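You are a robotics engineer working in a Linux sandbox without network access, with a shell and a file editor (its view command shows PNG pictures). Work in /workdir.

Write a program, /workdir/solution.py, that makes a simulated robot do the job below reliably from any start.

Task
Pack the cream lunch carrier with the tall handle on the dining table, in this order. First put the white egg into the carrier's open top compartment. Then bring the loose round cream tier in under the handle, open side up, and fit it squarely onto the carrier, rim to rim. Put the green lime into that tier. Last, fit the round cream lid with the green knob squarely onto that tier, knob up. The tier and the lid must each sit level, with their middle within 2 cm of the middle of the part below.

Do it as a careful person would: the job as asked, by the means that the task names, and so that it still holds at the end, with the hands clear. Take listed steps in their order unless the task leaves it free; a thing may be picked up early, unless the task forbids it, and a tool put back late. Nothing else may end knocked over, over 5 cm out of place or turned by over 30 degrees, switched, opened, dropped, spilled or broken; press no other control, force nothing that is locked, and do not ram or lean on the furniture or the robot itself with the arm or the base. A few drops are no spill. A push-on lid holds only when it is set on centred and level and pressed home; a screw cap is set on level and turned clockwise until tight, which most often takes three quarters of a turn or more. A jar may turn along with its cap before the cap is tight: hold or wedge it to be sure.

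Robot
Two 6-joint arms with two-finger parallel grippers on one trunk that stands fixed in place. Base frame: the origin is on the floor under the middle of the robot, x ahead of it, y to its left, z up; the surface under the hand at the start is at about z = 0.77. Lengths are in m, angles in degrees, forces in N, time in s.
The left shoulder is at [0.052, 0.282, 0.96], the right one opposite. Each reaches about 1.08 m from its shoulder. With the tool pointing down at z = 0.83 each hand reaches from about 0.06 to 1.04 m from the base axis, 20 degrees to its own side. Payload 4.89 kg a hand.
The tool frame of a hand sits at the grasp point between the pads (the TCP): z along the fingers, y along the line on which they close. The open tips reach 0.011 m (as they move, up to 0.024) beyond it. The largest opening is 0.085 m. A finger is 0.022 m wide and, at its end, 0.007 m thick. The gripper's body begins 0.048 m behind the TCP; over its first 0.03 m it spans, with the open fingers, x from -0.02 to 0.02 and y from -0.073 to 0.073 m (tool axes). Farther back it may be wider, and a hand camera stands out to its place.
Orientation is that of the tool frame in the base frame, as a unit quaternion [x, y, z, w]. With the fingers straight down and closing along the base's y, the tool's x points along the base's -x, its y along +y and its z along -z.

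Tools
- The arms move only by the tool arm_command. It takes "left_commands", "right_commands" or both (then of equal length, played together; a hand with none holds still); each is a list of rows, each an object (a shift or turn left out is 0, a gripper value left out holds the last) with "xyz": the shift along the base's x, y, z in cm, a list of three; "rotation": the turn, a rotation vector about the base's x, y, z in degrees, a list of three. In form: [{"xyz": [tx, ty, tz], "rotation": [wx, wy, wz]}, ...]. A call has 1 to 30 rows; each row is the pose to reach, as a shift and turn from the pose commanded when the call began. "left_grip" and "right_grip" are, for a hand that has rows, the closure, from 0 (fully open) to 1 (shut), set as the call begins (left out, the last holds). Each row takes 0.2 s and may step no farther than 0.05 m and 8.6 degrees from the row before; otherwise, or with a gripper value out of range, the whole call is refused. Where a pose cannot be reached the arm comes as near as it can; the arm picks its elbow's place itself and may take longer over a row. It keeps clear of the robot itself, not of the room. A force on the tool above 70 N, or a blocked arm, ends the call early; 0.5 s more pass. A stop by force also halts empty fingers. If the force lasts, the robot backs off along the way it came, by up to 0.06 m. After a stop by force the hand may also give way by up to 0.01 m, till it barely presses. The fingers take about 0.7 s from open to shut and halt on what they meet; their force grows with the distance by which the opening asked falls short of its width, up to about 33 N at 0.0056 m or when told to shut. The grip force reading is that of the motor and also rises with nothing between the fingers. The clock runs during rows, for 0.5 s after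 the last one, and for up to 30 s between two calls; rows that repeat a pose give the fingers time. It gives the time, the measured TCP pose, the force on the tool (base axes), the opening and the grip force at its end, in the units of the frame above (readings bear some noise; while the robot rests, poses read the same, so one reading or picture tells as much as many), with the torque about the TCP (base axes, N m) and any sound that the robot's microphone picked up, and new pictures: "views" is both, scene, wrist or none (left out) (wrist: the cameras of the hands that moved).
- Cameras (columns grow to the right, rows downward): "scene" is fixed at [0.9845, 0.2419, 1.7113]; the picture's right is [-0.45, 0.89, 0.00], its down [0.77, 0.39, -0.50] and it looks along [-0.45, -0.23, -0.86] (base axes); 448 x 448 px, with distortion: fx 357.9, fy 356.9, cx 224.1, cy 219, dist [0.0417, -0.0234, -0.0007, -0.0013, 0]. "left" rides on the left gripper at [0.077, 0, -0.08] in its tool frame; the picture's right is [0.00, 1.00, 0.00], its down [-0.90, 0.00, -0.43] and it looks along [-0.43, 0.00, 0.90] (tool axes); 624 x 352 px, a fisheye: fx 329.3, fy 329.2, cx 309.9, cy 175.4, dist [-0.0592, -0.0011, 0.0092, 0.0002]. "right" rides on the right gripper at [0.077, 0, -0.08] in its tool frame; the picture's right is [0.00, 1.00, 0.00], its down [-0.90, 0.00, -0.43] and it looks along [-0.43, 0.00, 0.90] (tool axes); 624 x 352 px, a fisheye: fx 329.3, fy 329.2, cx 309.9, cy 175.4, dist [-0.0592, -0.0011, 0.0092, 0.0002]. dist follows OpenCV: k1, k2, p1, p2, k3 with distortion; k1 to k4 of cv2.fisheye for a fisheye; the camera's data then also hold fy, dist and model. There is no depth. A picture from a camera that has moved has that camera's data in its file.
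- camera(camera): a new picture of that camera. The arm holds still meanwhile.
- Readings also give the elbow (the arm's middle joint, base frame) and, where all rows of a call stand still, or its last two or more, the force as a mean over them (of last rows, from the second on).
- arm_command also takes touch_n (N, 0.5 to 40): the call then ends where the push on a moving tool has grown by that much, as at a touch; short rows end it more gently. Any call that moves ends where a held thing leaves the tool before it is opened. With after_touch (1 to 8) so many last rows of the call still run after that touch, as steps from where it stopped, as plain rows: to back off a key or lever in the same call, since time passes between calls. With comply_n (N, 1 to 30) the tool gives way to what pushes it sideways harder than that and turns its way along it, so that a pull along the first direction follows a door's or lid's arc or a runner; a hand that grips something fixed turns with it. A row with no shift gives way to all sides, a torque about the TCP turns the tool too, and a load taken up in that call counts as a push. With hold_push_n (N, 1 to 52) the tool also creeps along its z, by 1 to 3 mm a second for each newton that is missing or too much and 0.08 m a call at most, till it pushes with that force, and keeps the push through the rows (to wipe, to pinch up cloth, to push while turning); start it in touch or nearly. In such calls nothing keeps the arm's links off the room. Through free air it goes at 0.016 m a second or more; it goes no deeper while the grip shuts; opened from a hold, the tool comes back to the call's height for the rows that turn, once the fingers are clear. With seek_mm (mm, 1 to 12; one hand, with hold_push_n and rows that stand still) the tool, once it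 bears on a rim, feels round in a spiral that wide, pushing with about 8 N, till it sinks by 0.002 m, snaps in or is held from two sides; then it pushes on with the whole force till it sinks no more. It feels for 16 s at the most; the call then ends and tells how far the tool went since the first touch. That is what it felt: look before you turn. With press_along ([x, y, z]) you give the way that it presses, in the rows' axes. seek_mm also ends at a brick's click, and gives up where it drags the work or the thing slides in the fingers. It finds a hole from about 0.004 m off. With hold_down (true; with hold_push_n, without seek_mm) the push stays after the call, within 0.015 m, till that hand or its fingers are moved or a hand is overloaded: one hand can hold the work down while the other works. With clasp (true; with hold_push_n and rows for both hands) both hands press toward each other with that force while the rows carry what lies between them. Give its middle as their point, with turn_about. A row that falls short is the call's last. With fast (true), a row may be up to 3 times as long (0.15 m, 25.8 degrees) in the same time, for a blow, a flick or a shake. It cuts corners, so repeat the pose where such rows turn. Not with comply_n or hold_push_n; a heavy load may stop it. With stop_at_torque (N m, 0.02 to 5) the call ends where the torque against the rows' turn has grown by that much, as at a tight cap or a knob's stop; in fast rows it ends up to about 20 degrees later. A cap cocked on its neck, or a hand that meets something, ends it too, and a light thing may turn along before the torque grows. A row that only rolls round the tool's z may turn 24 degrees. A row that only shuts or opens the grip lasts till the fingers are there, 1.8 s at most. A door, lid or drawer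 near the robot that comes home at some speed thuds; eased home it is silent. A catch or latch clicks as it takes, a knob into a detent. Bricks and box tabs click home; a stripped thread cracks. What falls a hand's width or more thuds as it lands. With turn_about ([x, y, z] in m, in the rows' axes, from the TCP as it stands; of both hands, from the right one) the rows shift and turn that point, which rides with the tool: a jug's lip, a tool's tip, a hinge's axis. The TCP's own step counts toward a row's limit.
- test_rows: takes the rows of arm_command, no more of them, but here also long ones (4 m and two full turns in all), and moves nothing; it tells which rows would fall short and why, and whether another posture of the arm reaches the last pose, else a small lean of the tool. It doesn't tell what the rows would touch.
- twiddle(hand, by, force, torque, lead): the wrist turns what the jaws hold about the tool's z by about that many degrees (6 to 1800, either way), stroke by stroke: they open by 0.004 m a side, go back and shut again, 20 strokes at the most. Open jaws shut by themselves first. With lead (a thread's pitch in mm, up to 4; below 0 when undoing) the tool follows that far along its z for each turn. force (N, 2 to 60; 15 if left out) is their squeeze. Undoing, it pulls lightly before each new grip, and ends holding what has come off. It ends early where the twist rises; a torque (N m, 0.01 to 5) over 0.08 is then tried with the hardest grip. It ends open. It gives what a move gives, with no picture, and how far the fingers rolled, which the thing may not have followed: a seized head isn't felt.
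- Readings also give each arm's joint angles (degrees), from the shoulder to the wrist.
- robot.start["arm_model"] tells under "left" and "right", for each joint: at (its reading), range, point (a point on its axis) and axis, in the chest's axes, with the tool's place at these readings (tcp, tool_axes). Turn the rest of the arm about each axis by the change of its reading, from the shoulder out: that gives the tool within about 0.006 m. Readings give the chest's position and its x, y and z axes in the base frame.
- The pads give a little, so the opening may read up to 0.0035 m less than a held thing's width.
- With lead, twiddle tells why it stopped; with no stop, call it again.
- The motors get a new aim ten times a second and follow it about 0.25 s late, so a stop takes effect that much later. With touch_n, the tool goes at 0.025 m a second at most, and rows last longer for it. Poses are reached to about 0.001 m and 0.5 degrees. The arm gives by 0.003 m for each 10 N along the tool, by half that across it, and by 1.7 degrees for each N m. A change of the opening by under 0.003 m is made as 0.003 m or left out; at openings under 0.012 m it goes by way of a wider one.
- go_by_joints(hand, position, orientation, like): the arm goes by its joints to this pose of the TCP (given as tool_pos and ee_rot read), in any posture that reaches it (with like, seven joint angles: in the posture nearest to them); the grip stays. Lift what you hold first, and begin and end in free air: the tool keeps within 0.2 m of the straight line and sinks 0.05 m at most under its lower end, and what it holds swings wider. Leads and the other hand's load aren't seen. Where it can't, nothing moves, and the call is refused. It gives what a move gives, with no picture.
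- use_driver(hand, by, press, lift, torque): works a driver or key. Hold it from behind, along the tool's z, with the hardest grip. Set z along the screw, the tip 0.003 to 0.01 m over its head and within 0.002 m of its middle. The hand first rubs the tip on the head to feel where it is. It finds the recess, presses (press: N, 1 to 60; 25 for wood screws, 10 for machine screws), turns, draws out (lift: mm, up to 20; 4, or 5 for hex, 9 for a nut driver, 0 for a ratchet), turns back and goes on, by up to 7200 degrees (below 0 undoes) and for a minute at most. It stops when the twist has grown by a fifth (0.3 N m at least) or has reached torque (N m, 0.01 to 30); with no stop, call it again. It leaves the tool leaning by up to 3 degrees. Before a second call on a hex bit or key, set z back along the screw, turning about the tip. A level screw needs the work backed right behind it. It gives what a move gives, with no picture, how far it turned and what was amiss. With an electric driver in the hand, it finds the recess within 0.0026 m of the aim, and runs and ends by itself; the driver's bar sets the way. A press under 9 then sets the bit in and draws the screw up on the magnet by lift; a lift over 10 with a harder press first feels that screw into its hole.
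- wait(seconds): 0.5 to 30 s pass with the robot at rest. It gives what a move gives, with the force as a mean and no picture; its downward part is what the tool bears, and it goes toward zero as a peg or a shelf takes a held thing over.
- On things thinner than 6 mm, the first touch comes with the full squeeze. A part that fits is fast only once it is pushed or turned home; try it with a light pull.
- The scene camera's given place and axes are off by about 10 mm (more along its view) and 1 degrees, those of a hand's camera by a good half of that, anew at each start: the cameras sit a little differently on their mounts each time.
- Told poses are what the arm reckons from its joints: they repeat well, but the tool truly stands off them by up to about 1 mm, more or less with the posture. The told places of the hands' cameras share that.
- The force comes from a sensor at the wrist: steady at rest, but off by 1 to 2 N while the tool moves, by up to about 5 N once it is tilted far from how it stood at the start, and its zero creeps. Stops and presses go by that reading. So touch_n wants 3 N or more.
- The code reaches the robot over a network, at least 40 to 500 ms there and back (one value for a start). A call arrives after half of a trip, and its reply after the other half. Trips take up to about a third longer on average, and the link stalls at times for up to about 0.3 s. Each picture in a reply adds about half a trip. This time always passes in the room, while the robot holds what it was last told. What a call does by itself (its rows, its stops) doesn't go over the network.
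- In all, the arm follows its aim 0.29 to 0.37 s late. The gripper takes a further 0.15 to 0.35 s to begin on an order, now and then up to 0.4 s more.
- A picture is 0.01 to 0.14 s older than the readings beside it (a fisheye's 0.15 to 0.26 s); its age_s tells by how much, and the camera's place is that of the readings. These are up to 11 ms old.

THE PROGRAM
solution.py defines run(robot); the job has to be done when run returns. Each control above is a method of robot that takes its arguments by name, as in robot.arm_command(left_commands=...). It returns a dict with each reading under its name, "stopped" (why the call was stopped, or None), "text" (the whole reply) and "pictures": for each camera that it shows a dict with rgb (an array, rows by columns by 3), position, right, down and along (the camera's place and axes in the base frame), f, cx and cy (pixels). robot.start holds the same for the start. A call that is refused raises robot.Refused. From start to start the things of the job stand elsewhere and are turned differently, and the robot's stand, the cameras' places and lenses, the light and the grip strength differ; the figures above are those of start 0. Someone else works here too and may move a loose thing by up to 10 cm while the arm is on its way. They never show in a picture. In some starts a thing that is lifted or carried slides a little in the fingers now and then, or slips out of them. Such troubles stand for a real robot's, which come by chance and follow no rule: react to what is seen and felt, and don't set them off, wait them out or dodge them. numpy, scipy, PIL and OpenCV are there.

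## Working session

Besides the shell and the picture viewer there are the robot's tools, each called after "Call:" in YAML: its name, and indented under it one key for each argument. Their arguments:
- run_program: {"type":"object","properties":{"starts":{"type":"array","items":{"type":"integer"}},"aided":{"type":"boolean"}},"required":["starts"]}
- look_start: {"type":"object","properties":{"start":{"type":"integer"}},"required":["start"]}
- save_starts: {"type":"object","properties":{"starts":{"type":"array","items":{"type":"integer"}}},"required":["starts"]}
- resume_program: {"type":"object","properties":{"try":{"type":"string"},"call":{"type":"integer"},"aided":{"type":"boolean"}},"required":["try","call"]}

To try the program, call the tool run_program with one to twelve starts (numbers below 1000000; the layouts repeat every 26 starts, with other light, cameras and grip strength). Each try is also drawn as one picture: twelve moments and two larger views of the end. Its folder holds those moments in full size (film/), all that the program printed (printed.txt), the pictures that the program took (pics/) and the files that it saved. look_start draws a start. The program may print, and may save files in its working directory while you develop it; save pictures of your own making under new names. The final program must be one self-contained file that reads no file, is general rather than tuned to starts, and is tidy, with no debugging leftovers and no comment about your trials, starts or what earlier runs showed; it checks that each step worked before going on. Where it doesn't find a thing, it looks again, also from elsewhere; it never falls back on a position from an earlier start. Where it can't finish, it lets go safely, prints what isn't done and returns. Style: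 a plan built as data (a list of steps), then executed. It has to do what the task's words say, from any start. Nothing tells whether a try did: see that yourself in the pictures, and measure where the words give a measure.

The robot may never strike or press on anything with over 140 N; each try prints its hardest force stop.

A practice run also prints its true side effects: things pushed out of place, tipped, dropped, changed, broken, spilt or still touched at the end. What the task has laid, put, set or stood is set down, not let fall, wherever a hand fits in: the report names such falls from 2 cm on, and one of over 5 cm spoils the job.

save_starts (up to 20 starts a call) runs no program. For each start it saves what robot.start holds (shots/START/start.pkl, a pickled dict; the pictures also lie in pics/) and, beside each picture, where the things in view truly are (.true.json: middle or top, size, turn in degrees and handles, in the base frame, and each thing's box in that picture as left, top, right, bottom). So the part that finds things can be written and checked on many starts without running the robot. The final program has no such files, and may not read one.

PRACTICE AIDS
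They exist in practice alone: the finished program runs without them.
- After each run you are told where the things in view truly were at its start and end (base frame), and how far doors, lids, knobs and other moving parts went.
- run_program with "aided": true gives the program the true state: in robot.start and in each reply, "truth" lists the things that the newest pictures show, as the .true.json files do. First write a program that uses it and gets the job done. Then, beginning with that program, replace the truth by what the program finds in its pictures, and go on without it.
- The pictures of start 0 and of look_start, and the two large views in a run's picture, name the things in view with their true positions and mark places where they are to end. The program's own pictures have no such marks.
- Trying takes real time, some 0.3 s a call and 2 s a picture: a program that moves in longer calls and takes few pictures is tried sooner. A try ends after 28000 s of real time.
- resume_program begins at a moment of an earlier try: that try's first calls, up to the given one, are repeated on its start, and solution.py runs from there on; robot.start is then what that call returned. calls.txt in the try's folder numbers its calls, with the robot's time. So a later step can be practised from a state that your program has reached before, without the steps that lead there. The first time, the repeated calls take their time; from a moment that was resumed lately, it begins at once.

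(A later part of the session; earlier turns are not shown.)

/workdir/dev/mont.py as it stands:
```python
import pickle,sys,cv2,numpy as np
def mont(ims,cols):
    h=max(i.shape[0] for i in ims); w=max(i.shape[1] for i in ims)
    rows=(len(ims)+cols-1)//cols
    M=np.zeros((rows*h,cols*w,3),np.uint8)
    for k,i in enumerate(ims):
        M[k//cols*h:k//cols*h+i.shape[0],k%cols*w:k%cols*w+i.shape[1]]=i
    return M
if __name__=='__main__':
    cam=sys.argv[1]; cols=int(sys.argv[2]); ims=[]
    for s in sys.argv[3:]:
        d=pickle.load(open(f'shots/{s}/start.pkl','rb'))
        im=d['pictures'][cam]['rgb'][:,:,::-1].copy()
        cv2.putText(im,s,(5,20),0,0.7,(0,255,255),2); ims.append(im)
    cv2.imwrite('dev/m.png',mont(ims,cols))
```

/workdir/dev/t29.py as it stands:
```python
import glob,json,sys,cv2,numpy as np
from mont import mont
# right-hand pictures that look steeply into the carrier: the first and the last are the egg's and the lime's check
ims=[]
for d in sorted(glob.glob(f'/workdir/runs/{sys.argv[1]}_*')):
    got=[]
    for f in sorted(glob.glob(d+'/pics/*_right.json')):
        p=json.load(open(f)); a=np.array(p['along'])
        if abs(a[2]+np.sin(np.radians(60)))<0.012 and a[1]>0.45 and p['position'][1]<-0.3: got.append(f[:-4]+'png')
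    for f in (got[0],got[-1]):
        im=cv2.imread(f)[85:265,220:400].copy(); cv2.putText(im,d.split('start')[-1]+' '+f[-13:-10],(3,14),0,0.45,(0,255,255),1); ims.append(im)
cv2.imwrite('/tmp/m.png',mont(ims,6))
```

View /tmp/m.png

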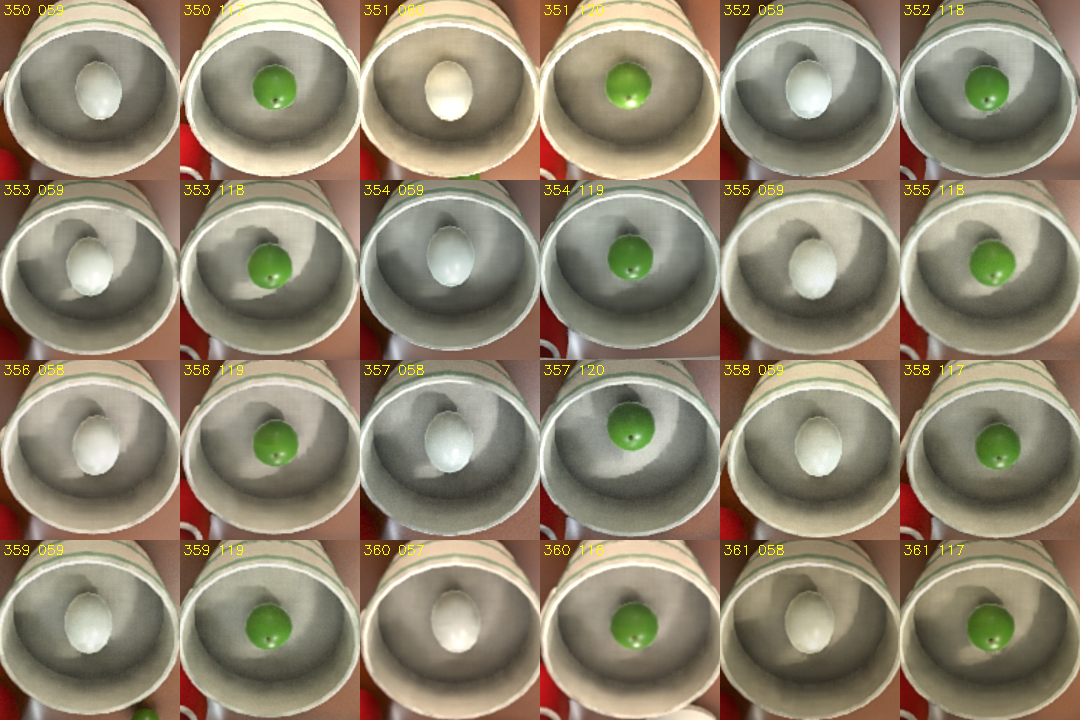

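View /workdir/runs/018_start353/film.png

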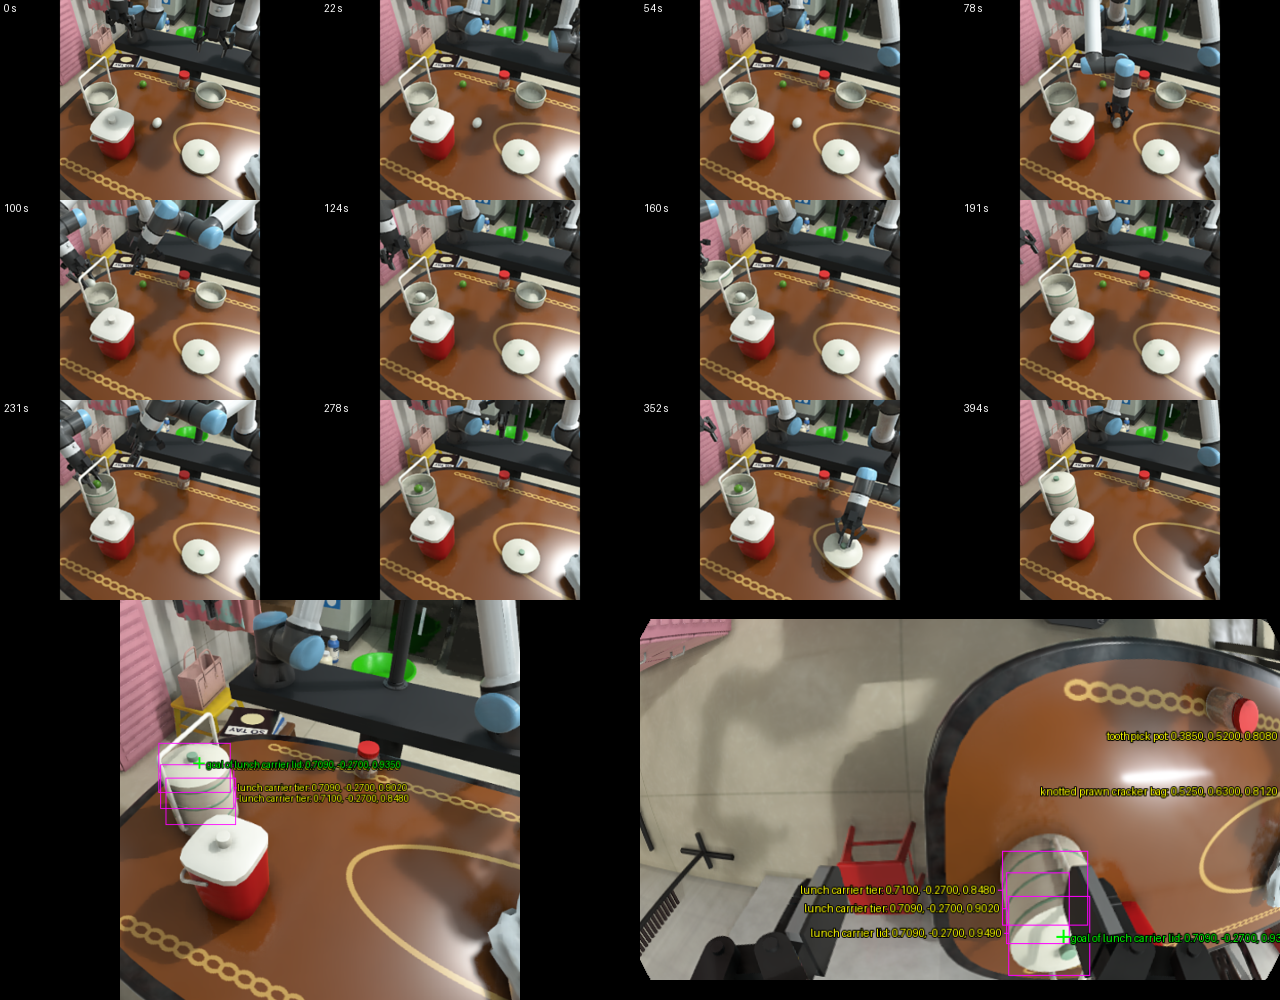

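Call:
run_program:
  starts: [362,363,364,365,366,367,368,369,370,371,372,373]

```text
start 362: the program ran to its end; ended at 309 s after 119 calls; force stops 0; side effects: none; picture: runs/019_start362/film.png
truly, at the start (base frame, m): duck egg middle [0.527, -0.23, 0.79], turned 44.0 degrees; lunch carrier tier top [0.76, -0.32, 0.829], turned 180.0 degrees; lunch carrier tier middle [0.521, 0.27, 0.799], turned -39.0 degrees; lunch carrier tier middle [0.76, -0.32, 0.848], turned 180.0 degrees; lime middle [0.659, -0.128, 0.789], turned -124.0 degrees; lunch carrier tier top [0.521, 0.27, 0.78], turned -39.0 degrees; lunch carrier lid middle [0.788, 0.126, 0.792], turned -94.0 degrees; lunch carrier middle [0.76, -0.32, 0.903], turned 180.0 degrees; toothpick pot lid middle [0.435, 0.47, 0.857], turned 180.0 degrees; peanuts jar lid middle [0.43, 0.0, 0.854], turned 180.0 degrees; toothpick pot middle [0.435, 0.47, 0.808], turned 180.0 degrees; peanuts jar middle [0.43, 0.0, 0.814], turned 180.0 degrees; knotted rice cake bag middle [0.84, 0.49, 0.826], turned -160.0 degrees; knotted prawn cracker bag middle [0.575, 0.58, 0.812], turned -160.0 degrees; ice flask lid middle [0.925, -0.13, 0.943], turned 180.0 degrees
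truly, at the end (base frame, m): lunch carrier tier middle [0.76, -0.32, 0.902], turned -73.0 degrees; lunch carrier tier middle [0.76, -0.32, 0.848], turned 180.0 degrees; lunch carrier lid middle [0.759, -0.32, 0.949], turned -180.0 degrees; toothpick pot lid middle [0.435, 0.47, 0.857], turned 180.0 degrees; toothpick pot middle [0.435, 0.47, 0.808], turned 180.0 degrees
Trying again to fit the loose tier onto the carrier: the tier has moved.

start 363: the program ran to its end; ended at 298 s after 121 calls; force stops 0; side effects: none; picture: runs/019_start363/film.png
truly, at the start (base frame, m): duck egg middle [0.38, -0.07, 0.79], turned 90.0 degrees; lunch carrier tier top [0.71, -0.27, 0.829], turned -180.0 degrees; lunch carrier tier middle [0.455, 0.209, 0.799], turned -39.0 degrees; lunch carrier tier middle [0.71, -0.27, 0.848], turned -180.0 degrees; lime middle [0.367, -0.296, 0.789], turned 84.0 degrees; lunch carrier tier top [0.455, 0.209, 0.78], turned -39.0 degrees; lunch carrier lid middle [0.821, 0.27, 0.792], turned 26.0 degrees; lunch carrier middle [0.71, -0.27, 0.903], turned 180.0 degrees; peanuts jar lid middle [0.38, 0.05, 0.854], turned 180.0 degrees; peanuts jar middle [0.38, 0.05, 0.814], turned -180.0 degrees; toothpick pot lid middle [0.385, 0.52, 0.857], turned -180.0 degrees; ice flask lid middle [0.875, -0.08, 0.943], turned -180.0 degrees; toothpick pot middle [0.385, 0.52, 0.808], turned -180.0 degrees; ice flask middle [0.875, -0.084, 0.845], turned -180.0 degrees
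truly, at the end (base frame, m): lunch carrier tier middle [0.71, -0.268, 0.902], turned -73.0 degrees; lunch carrier tier middle [0.71, -0.27, 0.848], turned -180.0 degrees; lunch carrier lid middle [0.71, -0.269, 0.949], turned -60.0 degrees; toothpick pot lid middle [0.385, 0.52, 0.857], turned -180.0 degrees; toothpick pot middle [0.385, 0.52, 0.808], turned -180.0 degrees; knotted prawn cracker bag middle [0.525, 0.63, 0.812], turned -160.0 degrees
Trying again to fit the loose tier onto the carrier: the tier has moved.

start 364: the program ran to its end; ended at 296 s after 117 calls; force stops 0; side effects: none; picture: runs/019_start364/film.png
truly, at the start (base frame, m): duck egg middle [0.628, 0.033, 0.79], turned -130.0 degrees; lunch carrier tier top [0.71, -0.27, 0.829], turned 180.0 degrees; lunch carrier tier middle [0.409, 0.361, 0.799], turned 43.0 degrees; lunch carrier tier middle [0.71, -0.27, 0.848], turned 180.0 degrees; lime middle [0.382, -0.1, 0.789], turned 168.0 degrees; lunch carrier tier top [0.409, 0.361, 0.78], turned 43.0 degrees; lunch carrier lid middle [0.757, 0.22, 0.792], turned -108.0 degrees; lunch carrier middle [0.71, -0.27, 0.903], turned 180.0 degrees; ice flask lid middle [0.875, -0.08, 0.943], turned 180.0 degrees; peanuts jar lid middle [0.38, 0.05, 0.854], turned 180.0 degrees; toothpick pot lid middle [0.385, 0.52, 0.857], turned 180.0 degrees; peanuts jar middle [0.38, 0.05, 0.814], turned 180.0 degrees
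truly, at the end (base frame, m): lunch carrier tier middle [0.71, -0.27, 0.902], turned -1.0 degrees; lunch carrier tier middle [0.71, -0.27, 0.848], turned 180.0 degrees; lunch carrier lid middle [0.71, -0.27, 0.949], turned 167.0 degrees; toothpick pot lid middle [0.385, 0.52, 0.857], turned 180.0 degrees; toothpick pot middle [0.385, 0.52, 0.808], turned 180.0 degrees; knotted prawn cracker bag middle [0.525, 0.63, 0.812], turned -160.0 degrees

start 365: the program ran to its end; ended at 296 s after 115 calls; force stops 0; side effects: none; picture: runs/019_start365/film.png
truly, at the start (base frame, m): duck egg middle [0.753, -0.072, 0.79], turned 174.0 degrees; lunch carrier tier top [0.76, -0.22, 0.829], turned 180.0 degrees; lunch carrier tier middle [0.486, 0.269, 0.799], turned -24.0 degrees; lunch carrier tier middle [0.76, -0.22, 0.848], turned 180.0 degrees; lime middle [0.432, 0.002, 0.789], turned -136.0 degrees; lunch carrier tier top [0.486, 0.269, 0.78], turned -24.0 degrees; lunch carrier lid middle [0.888, 0.187, 0.792], turned -176.0 degrees; lunch carrier middle [0.76, -0.22, 0.903], turned 180.0 degrees; toothpick pot lid middle [0.435, 0.57, 0.857], turned 180.0 degrees; peanuts jar lid middle [0.43, 0.1, 0.854], turned 180.0 degrees; toothpick pot middle [0.435, 0.57, 0.808], turned 180.0 degrees; knotted rice cake bag middle [0.84, 0.59, 0.826], turned -160.0 degrees; knotted prawn cracker bag middle [0.575, 0.68, 0.812], turned -160.0 degrees
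truly, at the end (base frame, m): lunch carrier tier middle [0.762, -0.22, 0.902], turned -77.0 degrees; lunch carrier tier middle [0.76, -0.22, 0.848], turned -180.0 degrees; lunch carrier lid middle [0.762, -0.219, 0.949], turned 97.0 degrees; toothpick pot lid middle [0.435, 0.57, 0.857], turned 180.0 degrees; toothpick pot middle [0.435, 0.57, 0.808], turned 180.0 degrees

start 366: the program ran to its end; ended at 288 s after 115 calls; force stops 0; side effects: none; picture: runs/019_start366/film.png
truly, at the start (base frame, m): duck egg middle [0.691, -0.103, 0.79], turned 127.0 degrees; lunch carrier tier top [0.71, -0.27, 0.829], turned 180.0 degrees; lunch carrier tier middle [0.402, 0.316, 0.799], turned -38.0 degrees; lunch carrier tier middle [0.71, -0.27, 0.848], turned 180.0 degrees; lime middle [0.453, -0.163, 0.789], turned -146.0 degrees; lunch carrier tier top [0.402, 0.316, 0.78], turned -38.0 degrees; lunch carrier lid middle [0.815, 0.195, 0.792], turned -71.0 degrees; lunch carrier middle [0.71, -0.27, 0.903], turned 180.0 degrees; peanuts jar lid middle [0.38, 0.05, 0.854], turned 180.0 degrees; peanuts jar middle [0.38, 0.05, 0.814], turned 180.0 degrees; ice flask lid middle [0.875, -0.08, 0.943], turned 180.0 degrees; ice flask middle [0.875, -0.085, 0.845], turned 180.0 degrees; toothpick pot lid middle [0.385, 0.52, 0.857], turned 180.0 degrees
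truly, at the end (base frame, m): lunch carrier tier middle [0.709, -0.27, 0.902], turned -76.0 degrees; lunch carrier tier middle [0.71, -0.27, 0.848], turned 180.0 degrees; lunch carrier lid middle [0.709, -0.27, 0.949], turned -157.0 degrees; toothpick pot lid middle [0.385, 0.52, 0.857], turned 180.0 degrees; toothpick pot middle [0.385, 0.52, 0.808], turned 180.0 degrees; knotted prawn cracker bag middle [0.525, 0.63, 0.812], turned -160.0 degrees

start 367: the program ran to its end; ended at 368 s after 148 calls; force stops 0; side effects: none; picture: runs/019_start367/film.png
truly, at the start (base frame, m): duck egg middle [0.672, 0.039, 0.79], turned -101.0 degrees; lunch carrier tier top [0.71, -0.27, 0.829], turned 180.0 degrees; lunch carrier tier middle [0.364, 0.223, 0.799], turned 51.0 degrees; lunch carrier tier middle [0.71, -0.27, 0.848], turned 180.0 degrees; lime middle [0.483, 0.067, 0.789], turned 29.0 degrees; lunch carrier tier top [0.364, 0.223, 0.78], turned 51.0 degrees; lunch carrier lid middle [0.823, 0.199, 0.792], turned 26.0 degrees; lunch carrier middle [0.71, -0.27, 0.903], turned 180.0 degrees; peanuts jar lid middle [0.38, 0.05, 0.854], turned 180.0 degrees; ice flask lid middle [0.875, -0.08, 0.943], turned 180.0 degrees; peanuts jar middle [0.38, 0.05, 0.814], turned 180.0 degrees; ice flask middle [0.875, -0.085, 0.845], turned 180.0 degrees; toothpick pot lid middle [0.385, 0.52, 0.857], turned 180.0 degrees
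truly, at the end (base frame, m): lunch carrier tier middle [0.709, -0.269, 0.902], turned -37.0 degrees; lunch carrier tier middle [0.71, -0.27, 0.848], turned 180.0 degrees; lunch carrier lid middle [0.709, -0.269, 0.949], turned -59.0 degrees; toothpick pot middle [0.385, 0.52, 0.808], turned 180.0 degrees; knotted prawn cracker bag middle [0.525, 0.63, 0.812], turned -160.0 degrees
Trying again to fit the lid onto that tier: stopped in row 7 (left hand): the held thing left the tool.

start 368: the program ran to its end; ended at 359 s after 151 calls; force stops 0; side effects: none; picture: runs/019_start368/film.png
truly, at the start (base frame, m): duck egg middle [0.727, 0.109, 0.79], turned -1.0 degrees; lunch carrier tier top [0.76, -0.22, 0.829], turned 180.0 degrees; lunch carrier tier middle [0.423, 0.356, 0.799], turned 166.0 degrees; lunch carrier tier middle [0.76, -0.22, 0.848], turned 180.0 degrees; lime middle [0.604, 0.036, 0.789], turned -87.0 degrees; lunch carrier tier top [0.423, 0.356, 0.78], turned 166.0 degrees; lunch carrier lid middle [0.727, 0.296, 0.792], turned -33.0 degrees; peanuts jar lid middle [0.43, 0.1, 0.854], turned 180.0 degrees; knotted rice cake bag middle [0.84, 0.59, 0.826], turned -160.0 degrees; lunch carrier middle [0.76, -0.22, 0.903], turned 180.0 degrees; toothpick pot lid middle [0.435, 0.57, 0.857], turned 180.0 degrees; peanuts jar middle [0.43, 0.1, 0.814], turned 180.0 degrees; knotted prawn cracker bag middle [0.575, 0.68, 0.812], turned -160.0 degrees; toothpick pot middle [0.435, 0.57, 0.808], turned 180.0 degrees; ice flask lid middle [0.925, -0.03, 0.943], turned 180.0 degrees; bunch of silk roses middle [0.75, 0.85, 0.928], turned 180.0 degrees
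truly, at the end (base frame, m): lunch carrier tier middle [0.76, -0.221, 0.902], turned 108.0 degrees; lunch carrier tier middle [0.76, -0.22, 0.848], turned 180.0 degrees; lunch carrier lid middle [0.759, -0.22, 0.949], turned -132.0 degrees; toothpick pot lid middle [0.435, 0.57, 0.857], turned 180.0 degrees; toothpick pot middle [0.435, 0.57, 0.808], turned 180.0 degrees
Trying again to fit the loose tier onto the carrier: the tier has moved.
Trying again to fit the lid onto that tier: the lid isn't in the hand.
Trying again to fit the lid onto that tier: stopped in row 1 (left hand): the held thing left the tool.

start 369: the program ran to its end; ended at 338 s after 116 calls; force stops 0; side effects: none; picture: runs/019_start369/film.png
truly, at the start (base frame, m): duck egg middle [0.603, 0.055, 0.79], turned 16.0 degrees; lunch carrier tier top [0.71, -0.22, 0.829], turned -180.0 degrees; lunch carrier tier middle [0.431, 0.413, 0.799], turned -136.0 degrees; lunch carrier tier middle [0.71, -0.22, 0.848], turned -180.0 degrees; lime middle [0.604, -0.098, 0.789], turned 144.0 degrees; lunch carrier tier top [0.431, 0.413, 0.78], turned -136.0 degrees; lunch carrier lid middle [0.834, 0.198, 0.792], turned 178.0 degrees; lunch carrier middle [0.71, -0.22, 0.903], turned 180.0 degrees; peanuts jar lid middle [0.38, 0.1, 0.854], turned 180.0 degrees; ice flask lid middle [0.875, -0.03, 0.943], turned -180.0 degrees; toothpick pot lid middle [0.385, 0.57, 0.857], turned -180.0 degrees; knotted rice cake bag middle [0.79, 0.59, 0.826], turned -160.0 degrees; peanuts jar middle [0.38, 0.1, 0.814], turned -180.0 degrees; knotted prawn cracker bag middle [0.525, 0.68, 0.812], turned -160.0 degrees; ice flask middle [0.875, -0.034, 0.845], turned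 -180.0 degrees; toothpick pot middle [0.385, 0.57, 0.808], turned -180.0 degrees
truly, at the end (base frame, m): lunch carrier tier middle [0.711, -0.22, 0.902], turned -145.0 degrees; lunch carrier tier middle [0.71, -0.22, 0.848], turned -180.0 degrees; lunch carrier lid middle [0.71, -0.219, 0.949], turned 92.0 degrees; toothpick pot lid middle [0.385, 0.57, 0.857], turned -180.0 degrees; toothpick pot middle [0.385, 0.57, 0.808], turned -180.0 degrees

start 370: the program ran to its end; ended at 320 s after 116 calls; force stops 0; side effects: none; picture: runs/019_start370/film.png
truly, at the start (base frame, m): duck egg middle [0.666, -0.134, 0.79], turned -178.0 degrees; lunch carrier tier top [0.71, -0.27, 0.829], turned 180.0 degrees; lunch carrier tier middle [0.419, 0.246, 0.799], turned -116.0 degrees; lunch carrier tier middle [0.71, -0.27, 0.848], turned 180.0 degrees; lime middle [0.539, 0.022, 0.789], turned -115.0 degrees; lunch carrier tier top [0.419, 0.246, 0.78], turned -116.0 degrees; lunch carrier lid middle [0.749, 0.218, 0.792], turned -161.0 degrees; knotted rice cake bag middle [0.79, 0.54, 0.826], turned -160.0 degrees; lunch carrier middle [0.71, -0.27, 0.903], turned 180.0 degrees; toothpick pot lid middle [0.385, 0.52, 0.857], turned 180.0 degrees; toothpick pot middle [0.385, 0.52, 0.808], turned 180.0 degrees; knotted prawn cracker bag middle [0.525, 0.63, 0.812], turned -160.0 degrees; peanuts jar lid middle [0.38, 0.05, 0.854], turned 180.0 degrees; peanuts jar middle [0.38, 0.05, 0.814], turned 180.0 degrees; ice flask lid middle [0.875, -0.08, 0.943], turned 180.0 degrees
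truly, at the end (base frame, m): lunch carrier tier middle [0.712, -0.27, 0.902], turned -161.0 degrees; lunch carrier tier middle [0.71, -0.27, 0.848], turned -180.0 degrees; lunch carrier lid middle [0.711, -0.269, 0.949], turned 113.0 degrees; toothpick pot lid middle [0.385, 0.52, 0.857], turned 180.0 degrees; toothpick pot middle [0.385, 0.52, 0.808], turned 180.0 degrees; knotted prawn cracker bag middle [0.525, 0.63, 0.812], turned -160.0 degrees

start 371: the program ran to its end; ended at 477 s after 185 calls; force stops 0; side effects: none; picture: runs/019_start371/film.png
truly, at the start (base frame, m): duck egg middle [0.693, 0.012, 0.79], turned 104.0 degrees; lunch carrier tier top [0.71, -0.27, 0.829], turned 180.0 degrees; lunch carrier tier middle [0.483, 0.352, 0.799], turned 80.0 degrees; lunch carrier tier middle [0.71, -0.27, 0.848], turned 180.0 degrees; lime middle [0.509, -0.221, 0.789], turned -95.0 degrees; lunch carrier tier top [0.483, 0.352, 0.78], turned 80.0 degrees; lunch carrier lid middle [0.733, 0.227, 0.792], turned 38.0 degrees; knotted rice cake bag middle [0.79, 0.54, 0.826], turned -160.0 degrees; lunch carrier middle [0.71, -0.27, 0.903], turned 180.0 degrees; toothpick pot lid middle [0.385, 0.52, 0.857], turned 180.0 degrees; peanuts jar lid middle [0.38, 0.05, 0.854], turned 180.0 degrees; knotted prawn cracker bag middle [0.525, 0.63, 0.812], turned -160.0 degrees; toothpick pot middle [0.385, 0.52, 0.808], turned 180.0 degrees; ice flask lid middle [0.875, -0.08, 0.943], turned 180.0 degrees; peanuts jar middle [0.38, 0.05, 0.814], turned 180.0 degrees
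truly, at the end (base frame, m): lunch carrier tier middle [0.71, -0.27, 0.902], turned 41.0 degrees; lunch carrier tier middle [0.71, -0.27, 0.848], turned 180.0 degrees; lunch carrier lid middle [0.709, -0.269, 0.949], turned -59.0 degrees; toothpick pot lid middle [0.385, 0.52, 0.857], turned 180.0 degrees; toothpick pot middle [0.385, 0.52, 0.808], turned 180.0 degrees; knotted prawn cracker bag middle [0.525, 0.63, 0.812], turned -160.0 degrees
Trying again to fit the lid onto that tier: stopped in row 5 (left hand): the held thing left the tool.
Trying again to fit the lid onto that tier: stopped in row 15 (left hand): the held thing left the tool.

start 372: the program ran to its end; ended at 281 s after 114 calls; force stops 0; side effects: none; picture: runs/019_start372/film.png
truly, at the start (base frame, m): duck egg middle [0.575, -0.134, 0.79], turned -140.0 degrees; lunch carrier tier top [0.76, -0.32, 0.829], turned -180.0 degrees; lunch carrier tier middle [0.439, 0.241, 0.799], turned -39.0 degrees; lunch carrier tier middle [0.76, -0.32, 0.848], turned -180.0 degrees; lime middle [0.441, -0.289, 0.789], turned 49.0 degrees; lunch carrier tier top [0.439, 0.241, 0.78], turned -39.0 degrees; lunch carrier lid middle [0.763, 0.149, 0.792], turned -173.0 degrees; peanuts jar lid middle [0.43, 0.0, 0.854], turned 180.0 degrees; lunch carrier middle [0.76, -0.32, 0.903], turned 180.0 degrees; peanuts jar middle [0.43, 0.0, 0.814], turned -180.0 degrees; toothpick pot lid middle [0.435, 0.47, 0.857], turned -180.0 degrees
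truly, at the end (base frame, m): lunch carrier tier middle [0.758, -0.32, 0.902], turned -79.0 degrees; lunch carrier tier middle [0.76, -0.32, 0.848], turned -180.0 degrees; lunch carrier lid middle [0.758, -0.32, 0.949], turned 102.0 degrees; toothpick pot lid middle [0.435, 0.47, 0.857], turned -180.0 degrees; toothpick pot middle [0.435, 0.47, 0.808], turned -180.0 degrees

start 373: the program ran to its end; ended at 481 s after 188 calls; force stops 0; side effects: none; picture: runs/019_start373/film.png
truly, at the start (base frame, m): duck egg middle [0.644, -0.1, 0.79], turned 32.0 degrees; lunch carrier tier top [0.76, -0.32, 0.829], turned -180.0 degrees; lunch carrier tier middle [0.664, 0.196, 0.799], turned -141.0 degrees; lunch carrier tier middle [0.76, -0.32, 0.848], turned -180.0 degrees; lime middle [0.484, -0.288, 0.789], turned -68.0 degrees; lunch carrier tier top [0.664, 0.196, 0.78], turned -141.0 degrees; lunch carrier lid middle [0.874, 0.046, 0.792], turned 86.0 degrees; peanuts jar lid middle [0.43, 0.0, 0.854], turned 180.0 degrees; lunch carrier middle [0.76, -0.32, 0.903], turned 180.0 degrees; peanuts jar middle [0.43, 0.0, 0.814], turned -180.0 degrees; toothpick pot lid middle [0.435, 0.47, 0.857], turned -180.0 degrees
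truly, at the end (base frame, m): lunch carrier tier middle [0.761, -0.319, 0.902], turned -131.0 degrees; lunch carrier tier middle [0.76, -0.32, 0.848], turned -180.0 degrees; lunch carrier lid middle [0.76, -0.32, 0.949], turned -23.0 degrees; toothpick pot middle [0.435, 0.47, 0.808], turned -180.0 degrees
Trying again to fit the loose tier onto the carrier: the tier has moved.
Trying again to fit the lid onto that tier: stopped in row 12 (left hand): the held thing left the tool.
Trying again to fit the lid onto that tier: stopped in row 10 (left hand): the held thing left the tool.
```

```bash
cd /workdir && md5sum solution.py dev/v3_clean.py && cd dev && python3 t29.py 019 && ls -la /tmp/m.png && ls /workdir/runs | tail -14
```

```text
3e419b51e07a2671bae8d58e476c7321  solution.py
3e419b51e07a2671bae8d58e476c7321  dev/v3_clean.py
-rw-r--r-- 1 agent agent 1249823 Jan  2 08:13 /tmp/m.png
018_start360
018_start361
019_start362
019_start363
019_start364
019_start365
019_start366
019_start367
019_start368
019_start369
019_start370
019_start371
019_start372
019_start373
```

View /tmp/m.png

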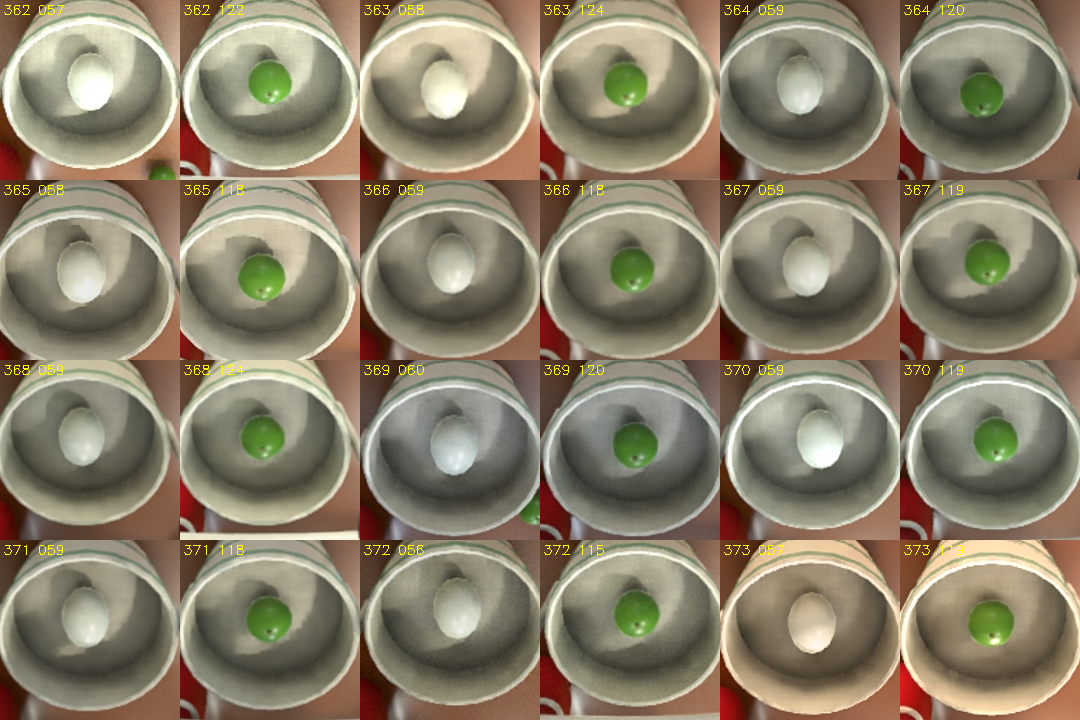

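```bash
cd /workdir && cat dev/t29.py; for s in 368 371 373; do echo "== $s"; cat runs/019_start$s/printed.txt | tail -30; ls runs/019_start$s; done
```

```text
import glob,json,sys,cv2,numpy as np
from mont import mont
# right-hand pictures that look steeply into the carrier: the first and the last are the egg's and the lime's check
ims=[]
for d in sorted(glob.glob(f'/workdir/runs/{sys.argv[1]}_*')):
    got=[]
    for f in sorted(glob.glob(d+'/pics/*_right.json')):
        p=json.load(open(f)); a=np.array(p['along'])
        if abs(a[2]+np.sin(np.radians(60)))<0.012 and a[1]>0.45 and p['position'][1]<-0.3: got.append(f[:-4]+'png')
    for f in (got[0],got[-1]):
        im=cv2.imread(f)[85:265,220:400].copy(); cv2.putText(im,d.split('start')[-1]+' '+f[-13:-10],(3,14),0,0.45,(0,255,255),1); ims.append(im)
cv2.imwrite('/tmp/m.png',mont(ims,6))
== 368
Trying again to fit the loose tier onto the carrier: the tier has moved.
Trying again to fit the lid onto that tier: the lid isn't in the hand.
Trying again to fit the lid onto that tier: stopped in row 1 (left hand): the held thing left the tool.
calls.txt
film
film.png
pics
printed.txt
solution.py
== 371
Trying again to fit the lid onto that tier: stopped in row 5 (left hand): the held thing left the tool.
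Trying again to fit the lid onto that tier: stopped in row 15 (left hand): the held thing left the tool.
calls.txt
film
film.png
pics
printed.txt
solution.py
== 373
Trying again to fit the loose tier onto the carrier: the tier has moved.
Trying again to fit the lid onto that tier: stopped in row 12 (left hand): the held thing left the tool.
Trying again to fit the lid onto that tier: stopped in row 10 (left hand): the held thing left the tool.
calls.txt
film
film.png
pics
printed.txt
solution.py
```

View /workdir/runs/019_start368/film.png

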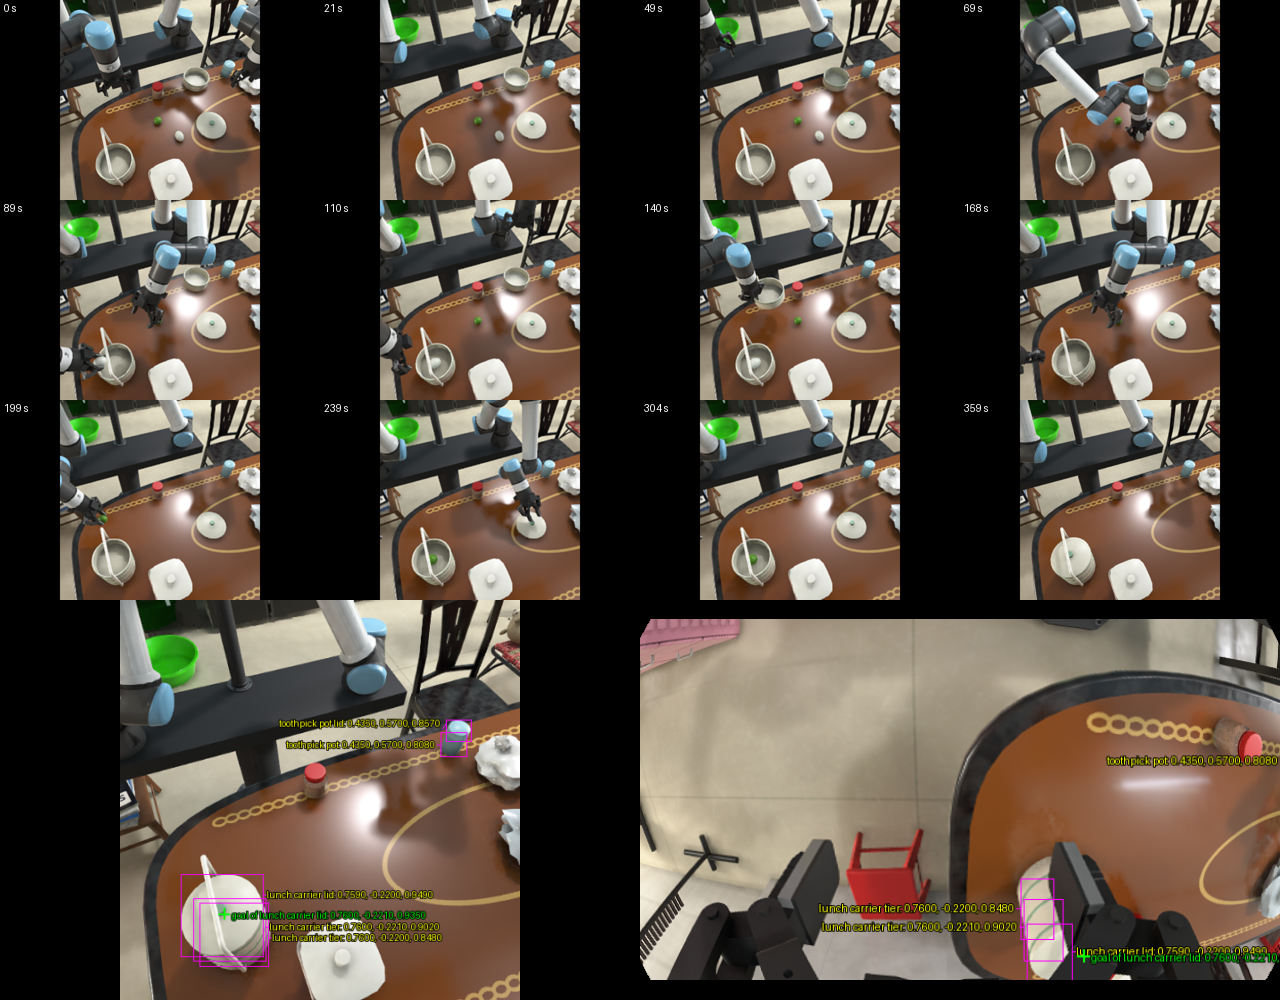

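View /workdir/runs/019_start371/film.png

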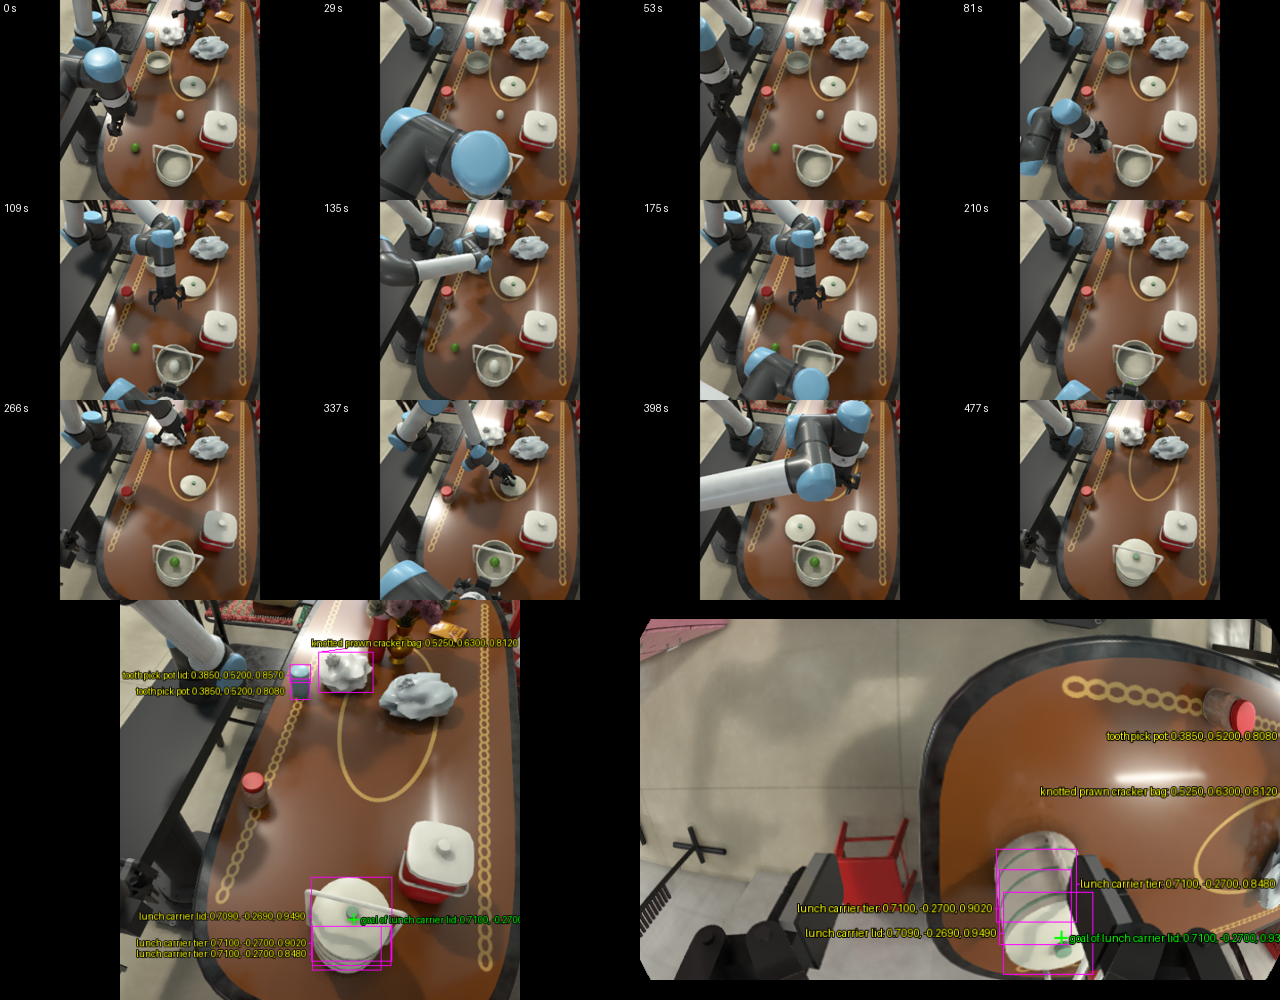

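View /workdir/runs/019_start373/film.png

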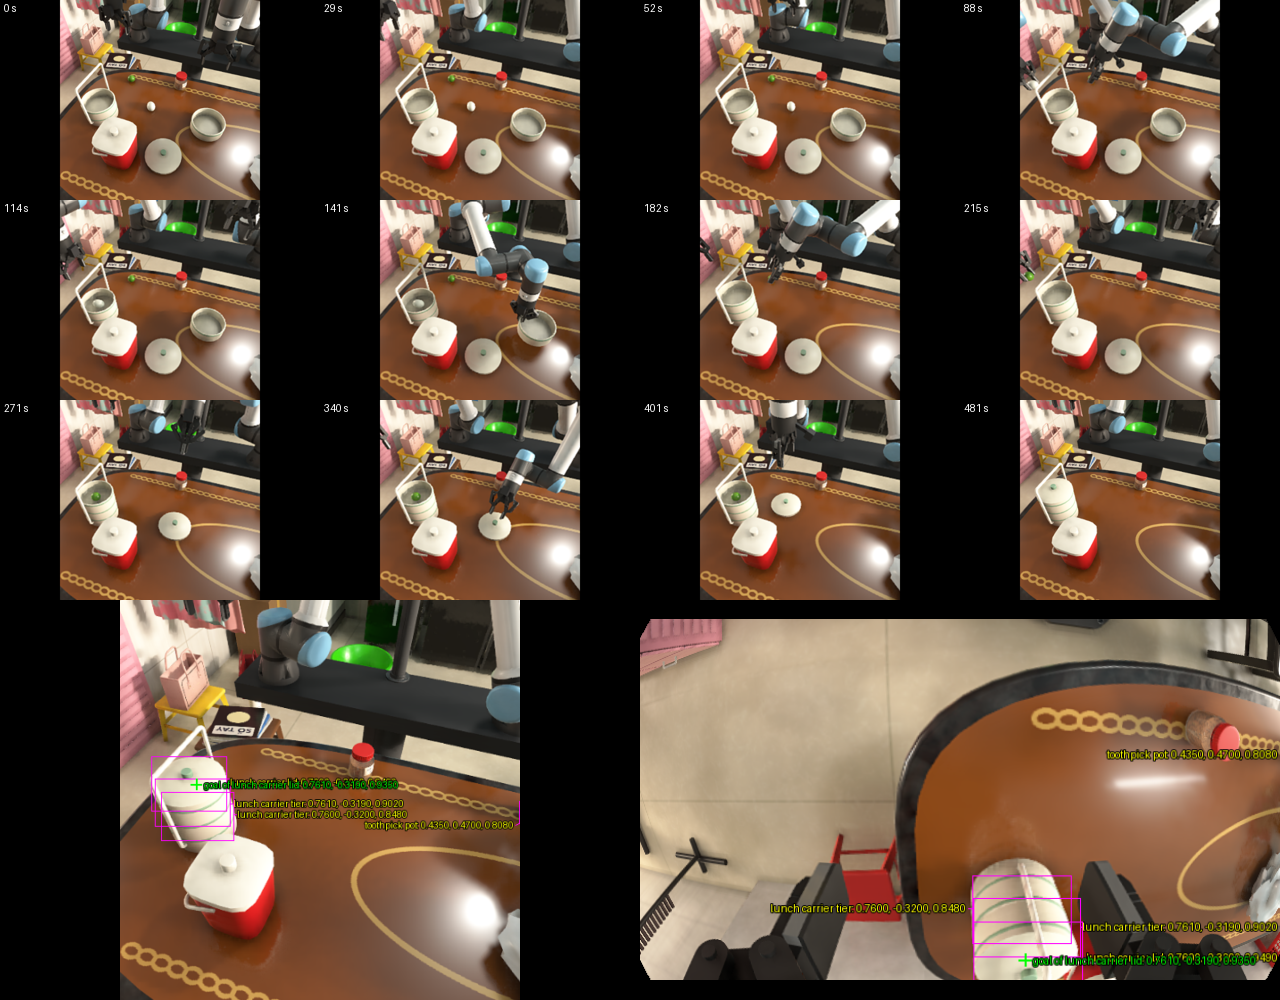

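```bash
cd /workdir && for d in runs/018_* runs/019_*; do echo "== $d $(md5sum < $d/solution.py | cut -c1-8)"; cat $d/printed.txt; done
```

```text
== runs/018_start350 3e419b51
Trying again to fit the lid onto that tier: stopped in row 7 (left hand): the held thing left the tool.
== runs/018_start351 3e419b51
== runs/018_start352 3e419b51
== runs/018_start353 3e419b51
Trying again to fit the lid onto that tier: stopped in row 6 (left hand): the held thing left the tool.
== runs/018_start354 3e419b51
== runs/018_start355 3e419b51
== runs/018_start356 3e419b51
Trying again to fit the lid onto that tier: the lid had slid in the fingers.
== runs/018_start357 3e419b51
== runs/018_start358 3e419b51
== runs/018_start359 3e419b51
== runs/018_start360 3e419b51
== runs/018_start361 3e419b51
== runs/019_start362 3e419b51
Trying again to fit the loose tier onto the carrier: the tier has moved.
== runs/019_start363 3e419b51
Trying again to fit the loose tier onto the carrier: the tier has moved.
== runs/019_start364 3e419b51
== runs/019_start365 3e419b51
== runs/019_start366 3e419b51
== runs/019_start367 3e419b51
Trying again to fit the lid onto that tier: stopped in row 7 (left hand): the held thing left the tool.
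== runs/019_start368 3e419b51
Trying again to fit the loose tier onto the carrier: the tier has moved.
Trying again to fit the lid onto that tier: the lid isn't in the hand.
Trying again to fit the lid onto that tier: stopped in row 1 (left hand): the held thing left the tool.
== runs/019_start369 3e419b51
== runs/019_start370 3e419b51
== runs/019_start371 3e419b51
Trying again to fit the lid onto that tier: stopped in row 5 (left hand): the held thing left the tool.
Trying again to fit the lid onto that tier: stopped in row 15 (left hand): the held thing left the tool.
== runs/019_start372 3e419b51
== runs/019_start373 3e419b51
Trying again to fit the loose tier onto the carrier: the tier has moved.
Trying again to fit the lid onto that tier: stopped in row 12 (left hand): the held thing left the tool.
Trying again to fit the lid onto that tier: stopped in row 10 (left hand): the held thing left the tool.
```

```bash
cd /workdir && awk 'NR>=120' runs/019_start368/calls.txt | cut -c1-200 | head -110; ls runs/019_start368/film
```

```text
120 287.1 s arm_command
121 290.4 s arm_command
122 290.5 s camera
123 294.0 s arm_command
124 294.1 s camera
125 297.6 s arm_command
126 297.6 s camera
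127 304.1 s arm_command
128 305.7 s arm_command
129 309.6 s arm_command
130 312.9 s arm_command
131 312.9 s camera
132 316.2 s arm_command
133 317.9 s arm_command
134 319.9 s arm_command
135 320.0 s camera
136 325.6 s arm_command
137 325.7 s camera
138 325.8 s camera
139 328.9 s arm_command
140 332.6 s arm_command
141 334.7 s arm_command
142 336.3 s arm_command
143 339.8 s arm_command
144 341.9 s arm_command
145 344.7 s arm_command
146 346.5 s arm_command
147 346.5 s camera
148 346.6 s camera
149 350.6 s arm_command
150 353.9 s arm_command
151 358.6 s arm_command
00_0s.png
01_21s.png
02_49s.png
03_69s.png
04_89s.png
05_110s.png
06_140s.png
07_168s.png
08_199s.png
09_239s.png
10_304s.png
11_359s.png
```

```bash
cd /workdir && ls runs/019_start368/pics/*.png | awk -F/ '{print $NF}' | tail -50 | tr '\n' ' '; echo; sed -n 85,128p runs/019_start368/calls.txt | tr '\n' ';'; cd dev && python3 - <<'E'
import glob,cv2,json
from mont import mont
fs=sorted(glob.glob('/workdir/runs/019_start368/pics/*.png'))[-24:]
ims=[]
for f in fs:
    im=cv2.imread(f); im=cv2.resize(im,(312,176)); cv2.putText(im,f.split('/')[-1],(3,14),0,0.45,(0,255,255),1); ims.append(im)
cv2.imwrite('/tmp/m.png',mont(ims,4))
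E
```

```text
000_left.png 000_right.png 000_scene.png 006_left.png 010_left.png 013_left.png 017_right.png 021_right.png 025_right.png 027_right.png 030_right.png 035_right.png 046_left.png 047_right.png 058_left.png 059_right.png 067_right.png 072_right.png 077_right.png 084_left.png 085_right.png 095_left.png 096_right.png 103_right.png 112_left.png 113_right.png 123_left.png 124_right.png 129_left.png 138_left.png 141_left.png 143_left.png 147_right.png 150_right.png 154_right.png 156_right.png 158_right.png 164_left.png 168_left.png 171_right.png 172_left.png 182_left.png 183_right.png 
85 209.3 s arm_command;86 209.4 s camera;87 209.5 s camera;88 211.6 s arm_command;89 215.5 s arm_command;90 219.0 s arm_command;91 220.6 s arm_command;92 224.5 s arm_command;93 226.2 s arm_command;94 229.0 s arm_command;95 229.1 s camera;96 229.2 s camera;97 231.9 s arm_command;98 233.6 s arm_command;99 238.6 s arm_command;100 238.7 s camera;101 242.2 s arm_command;102 243.8 s arm_command;103 245.9 s arm_command;104 246.5 s arm_command;105 250.7 s arm_command;106 255.6 s arm_command;107 257.5 s arm_command;108 257.5 s camera;109 260.8 s arm_command;110 263.9 s arm_command;111 264.0 s camera;112 268.3 s arm_command;113 268.4 s camera;114 271.7 s arm_command;115 275.9 s arm_command;116 276.0 s camera;117 279.9 s arm_command;118 283.6 s arm_command;119 283.6 s camera;120 287.1 s arm_command;121 290.4 s arm_command;122 290.5 s camera;123 294.0 s arm_command;124 294.1 s camera;125 297.6 s arm_command;126 297.6 s camera;127 304.1 s arm_command;128 305.7 s arm_command;
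```

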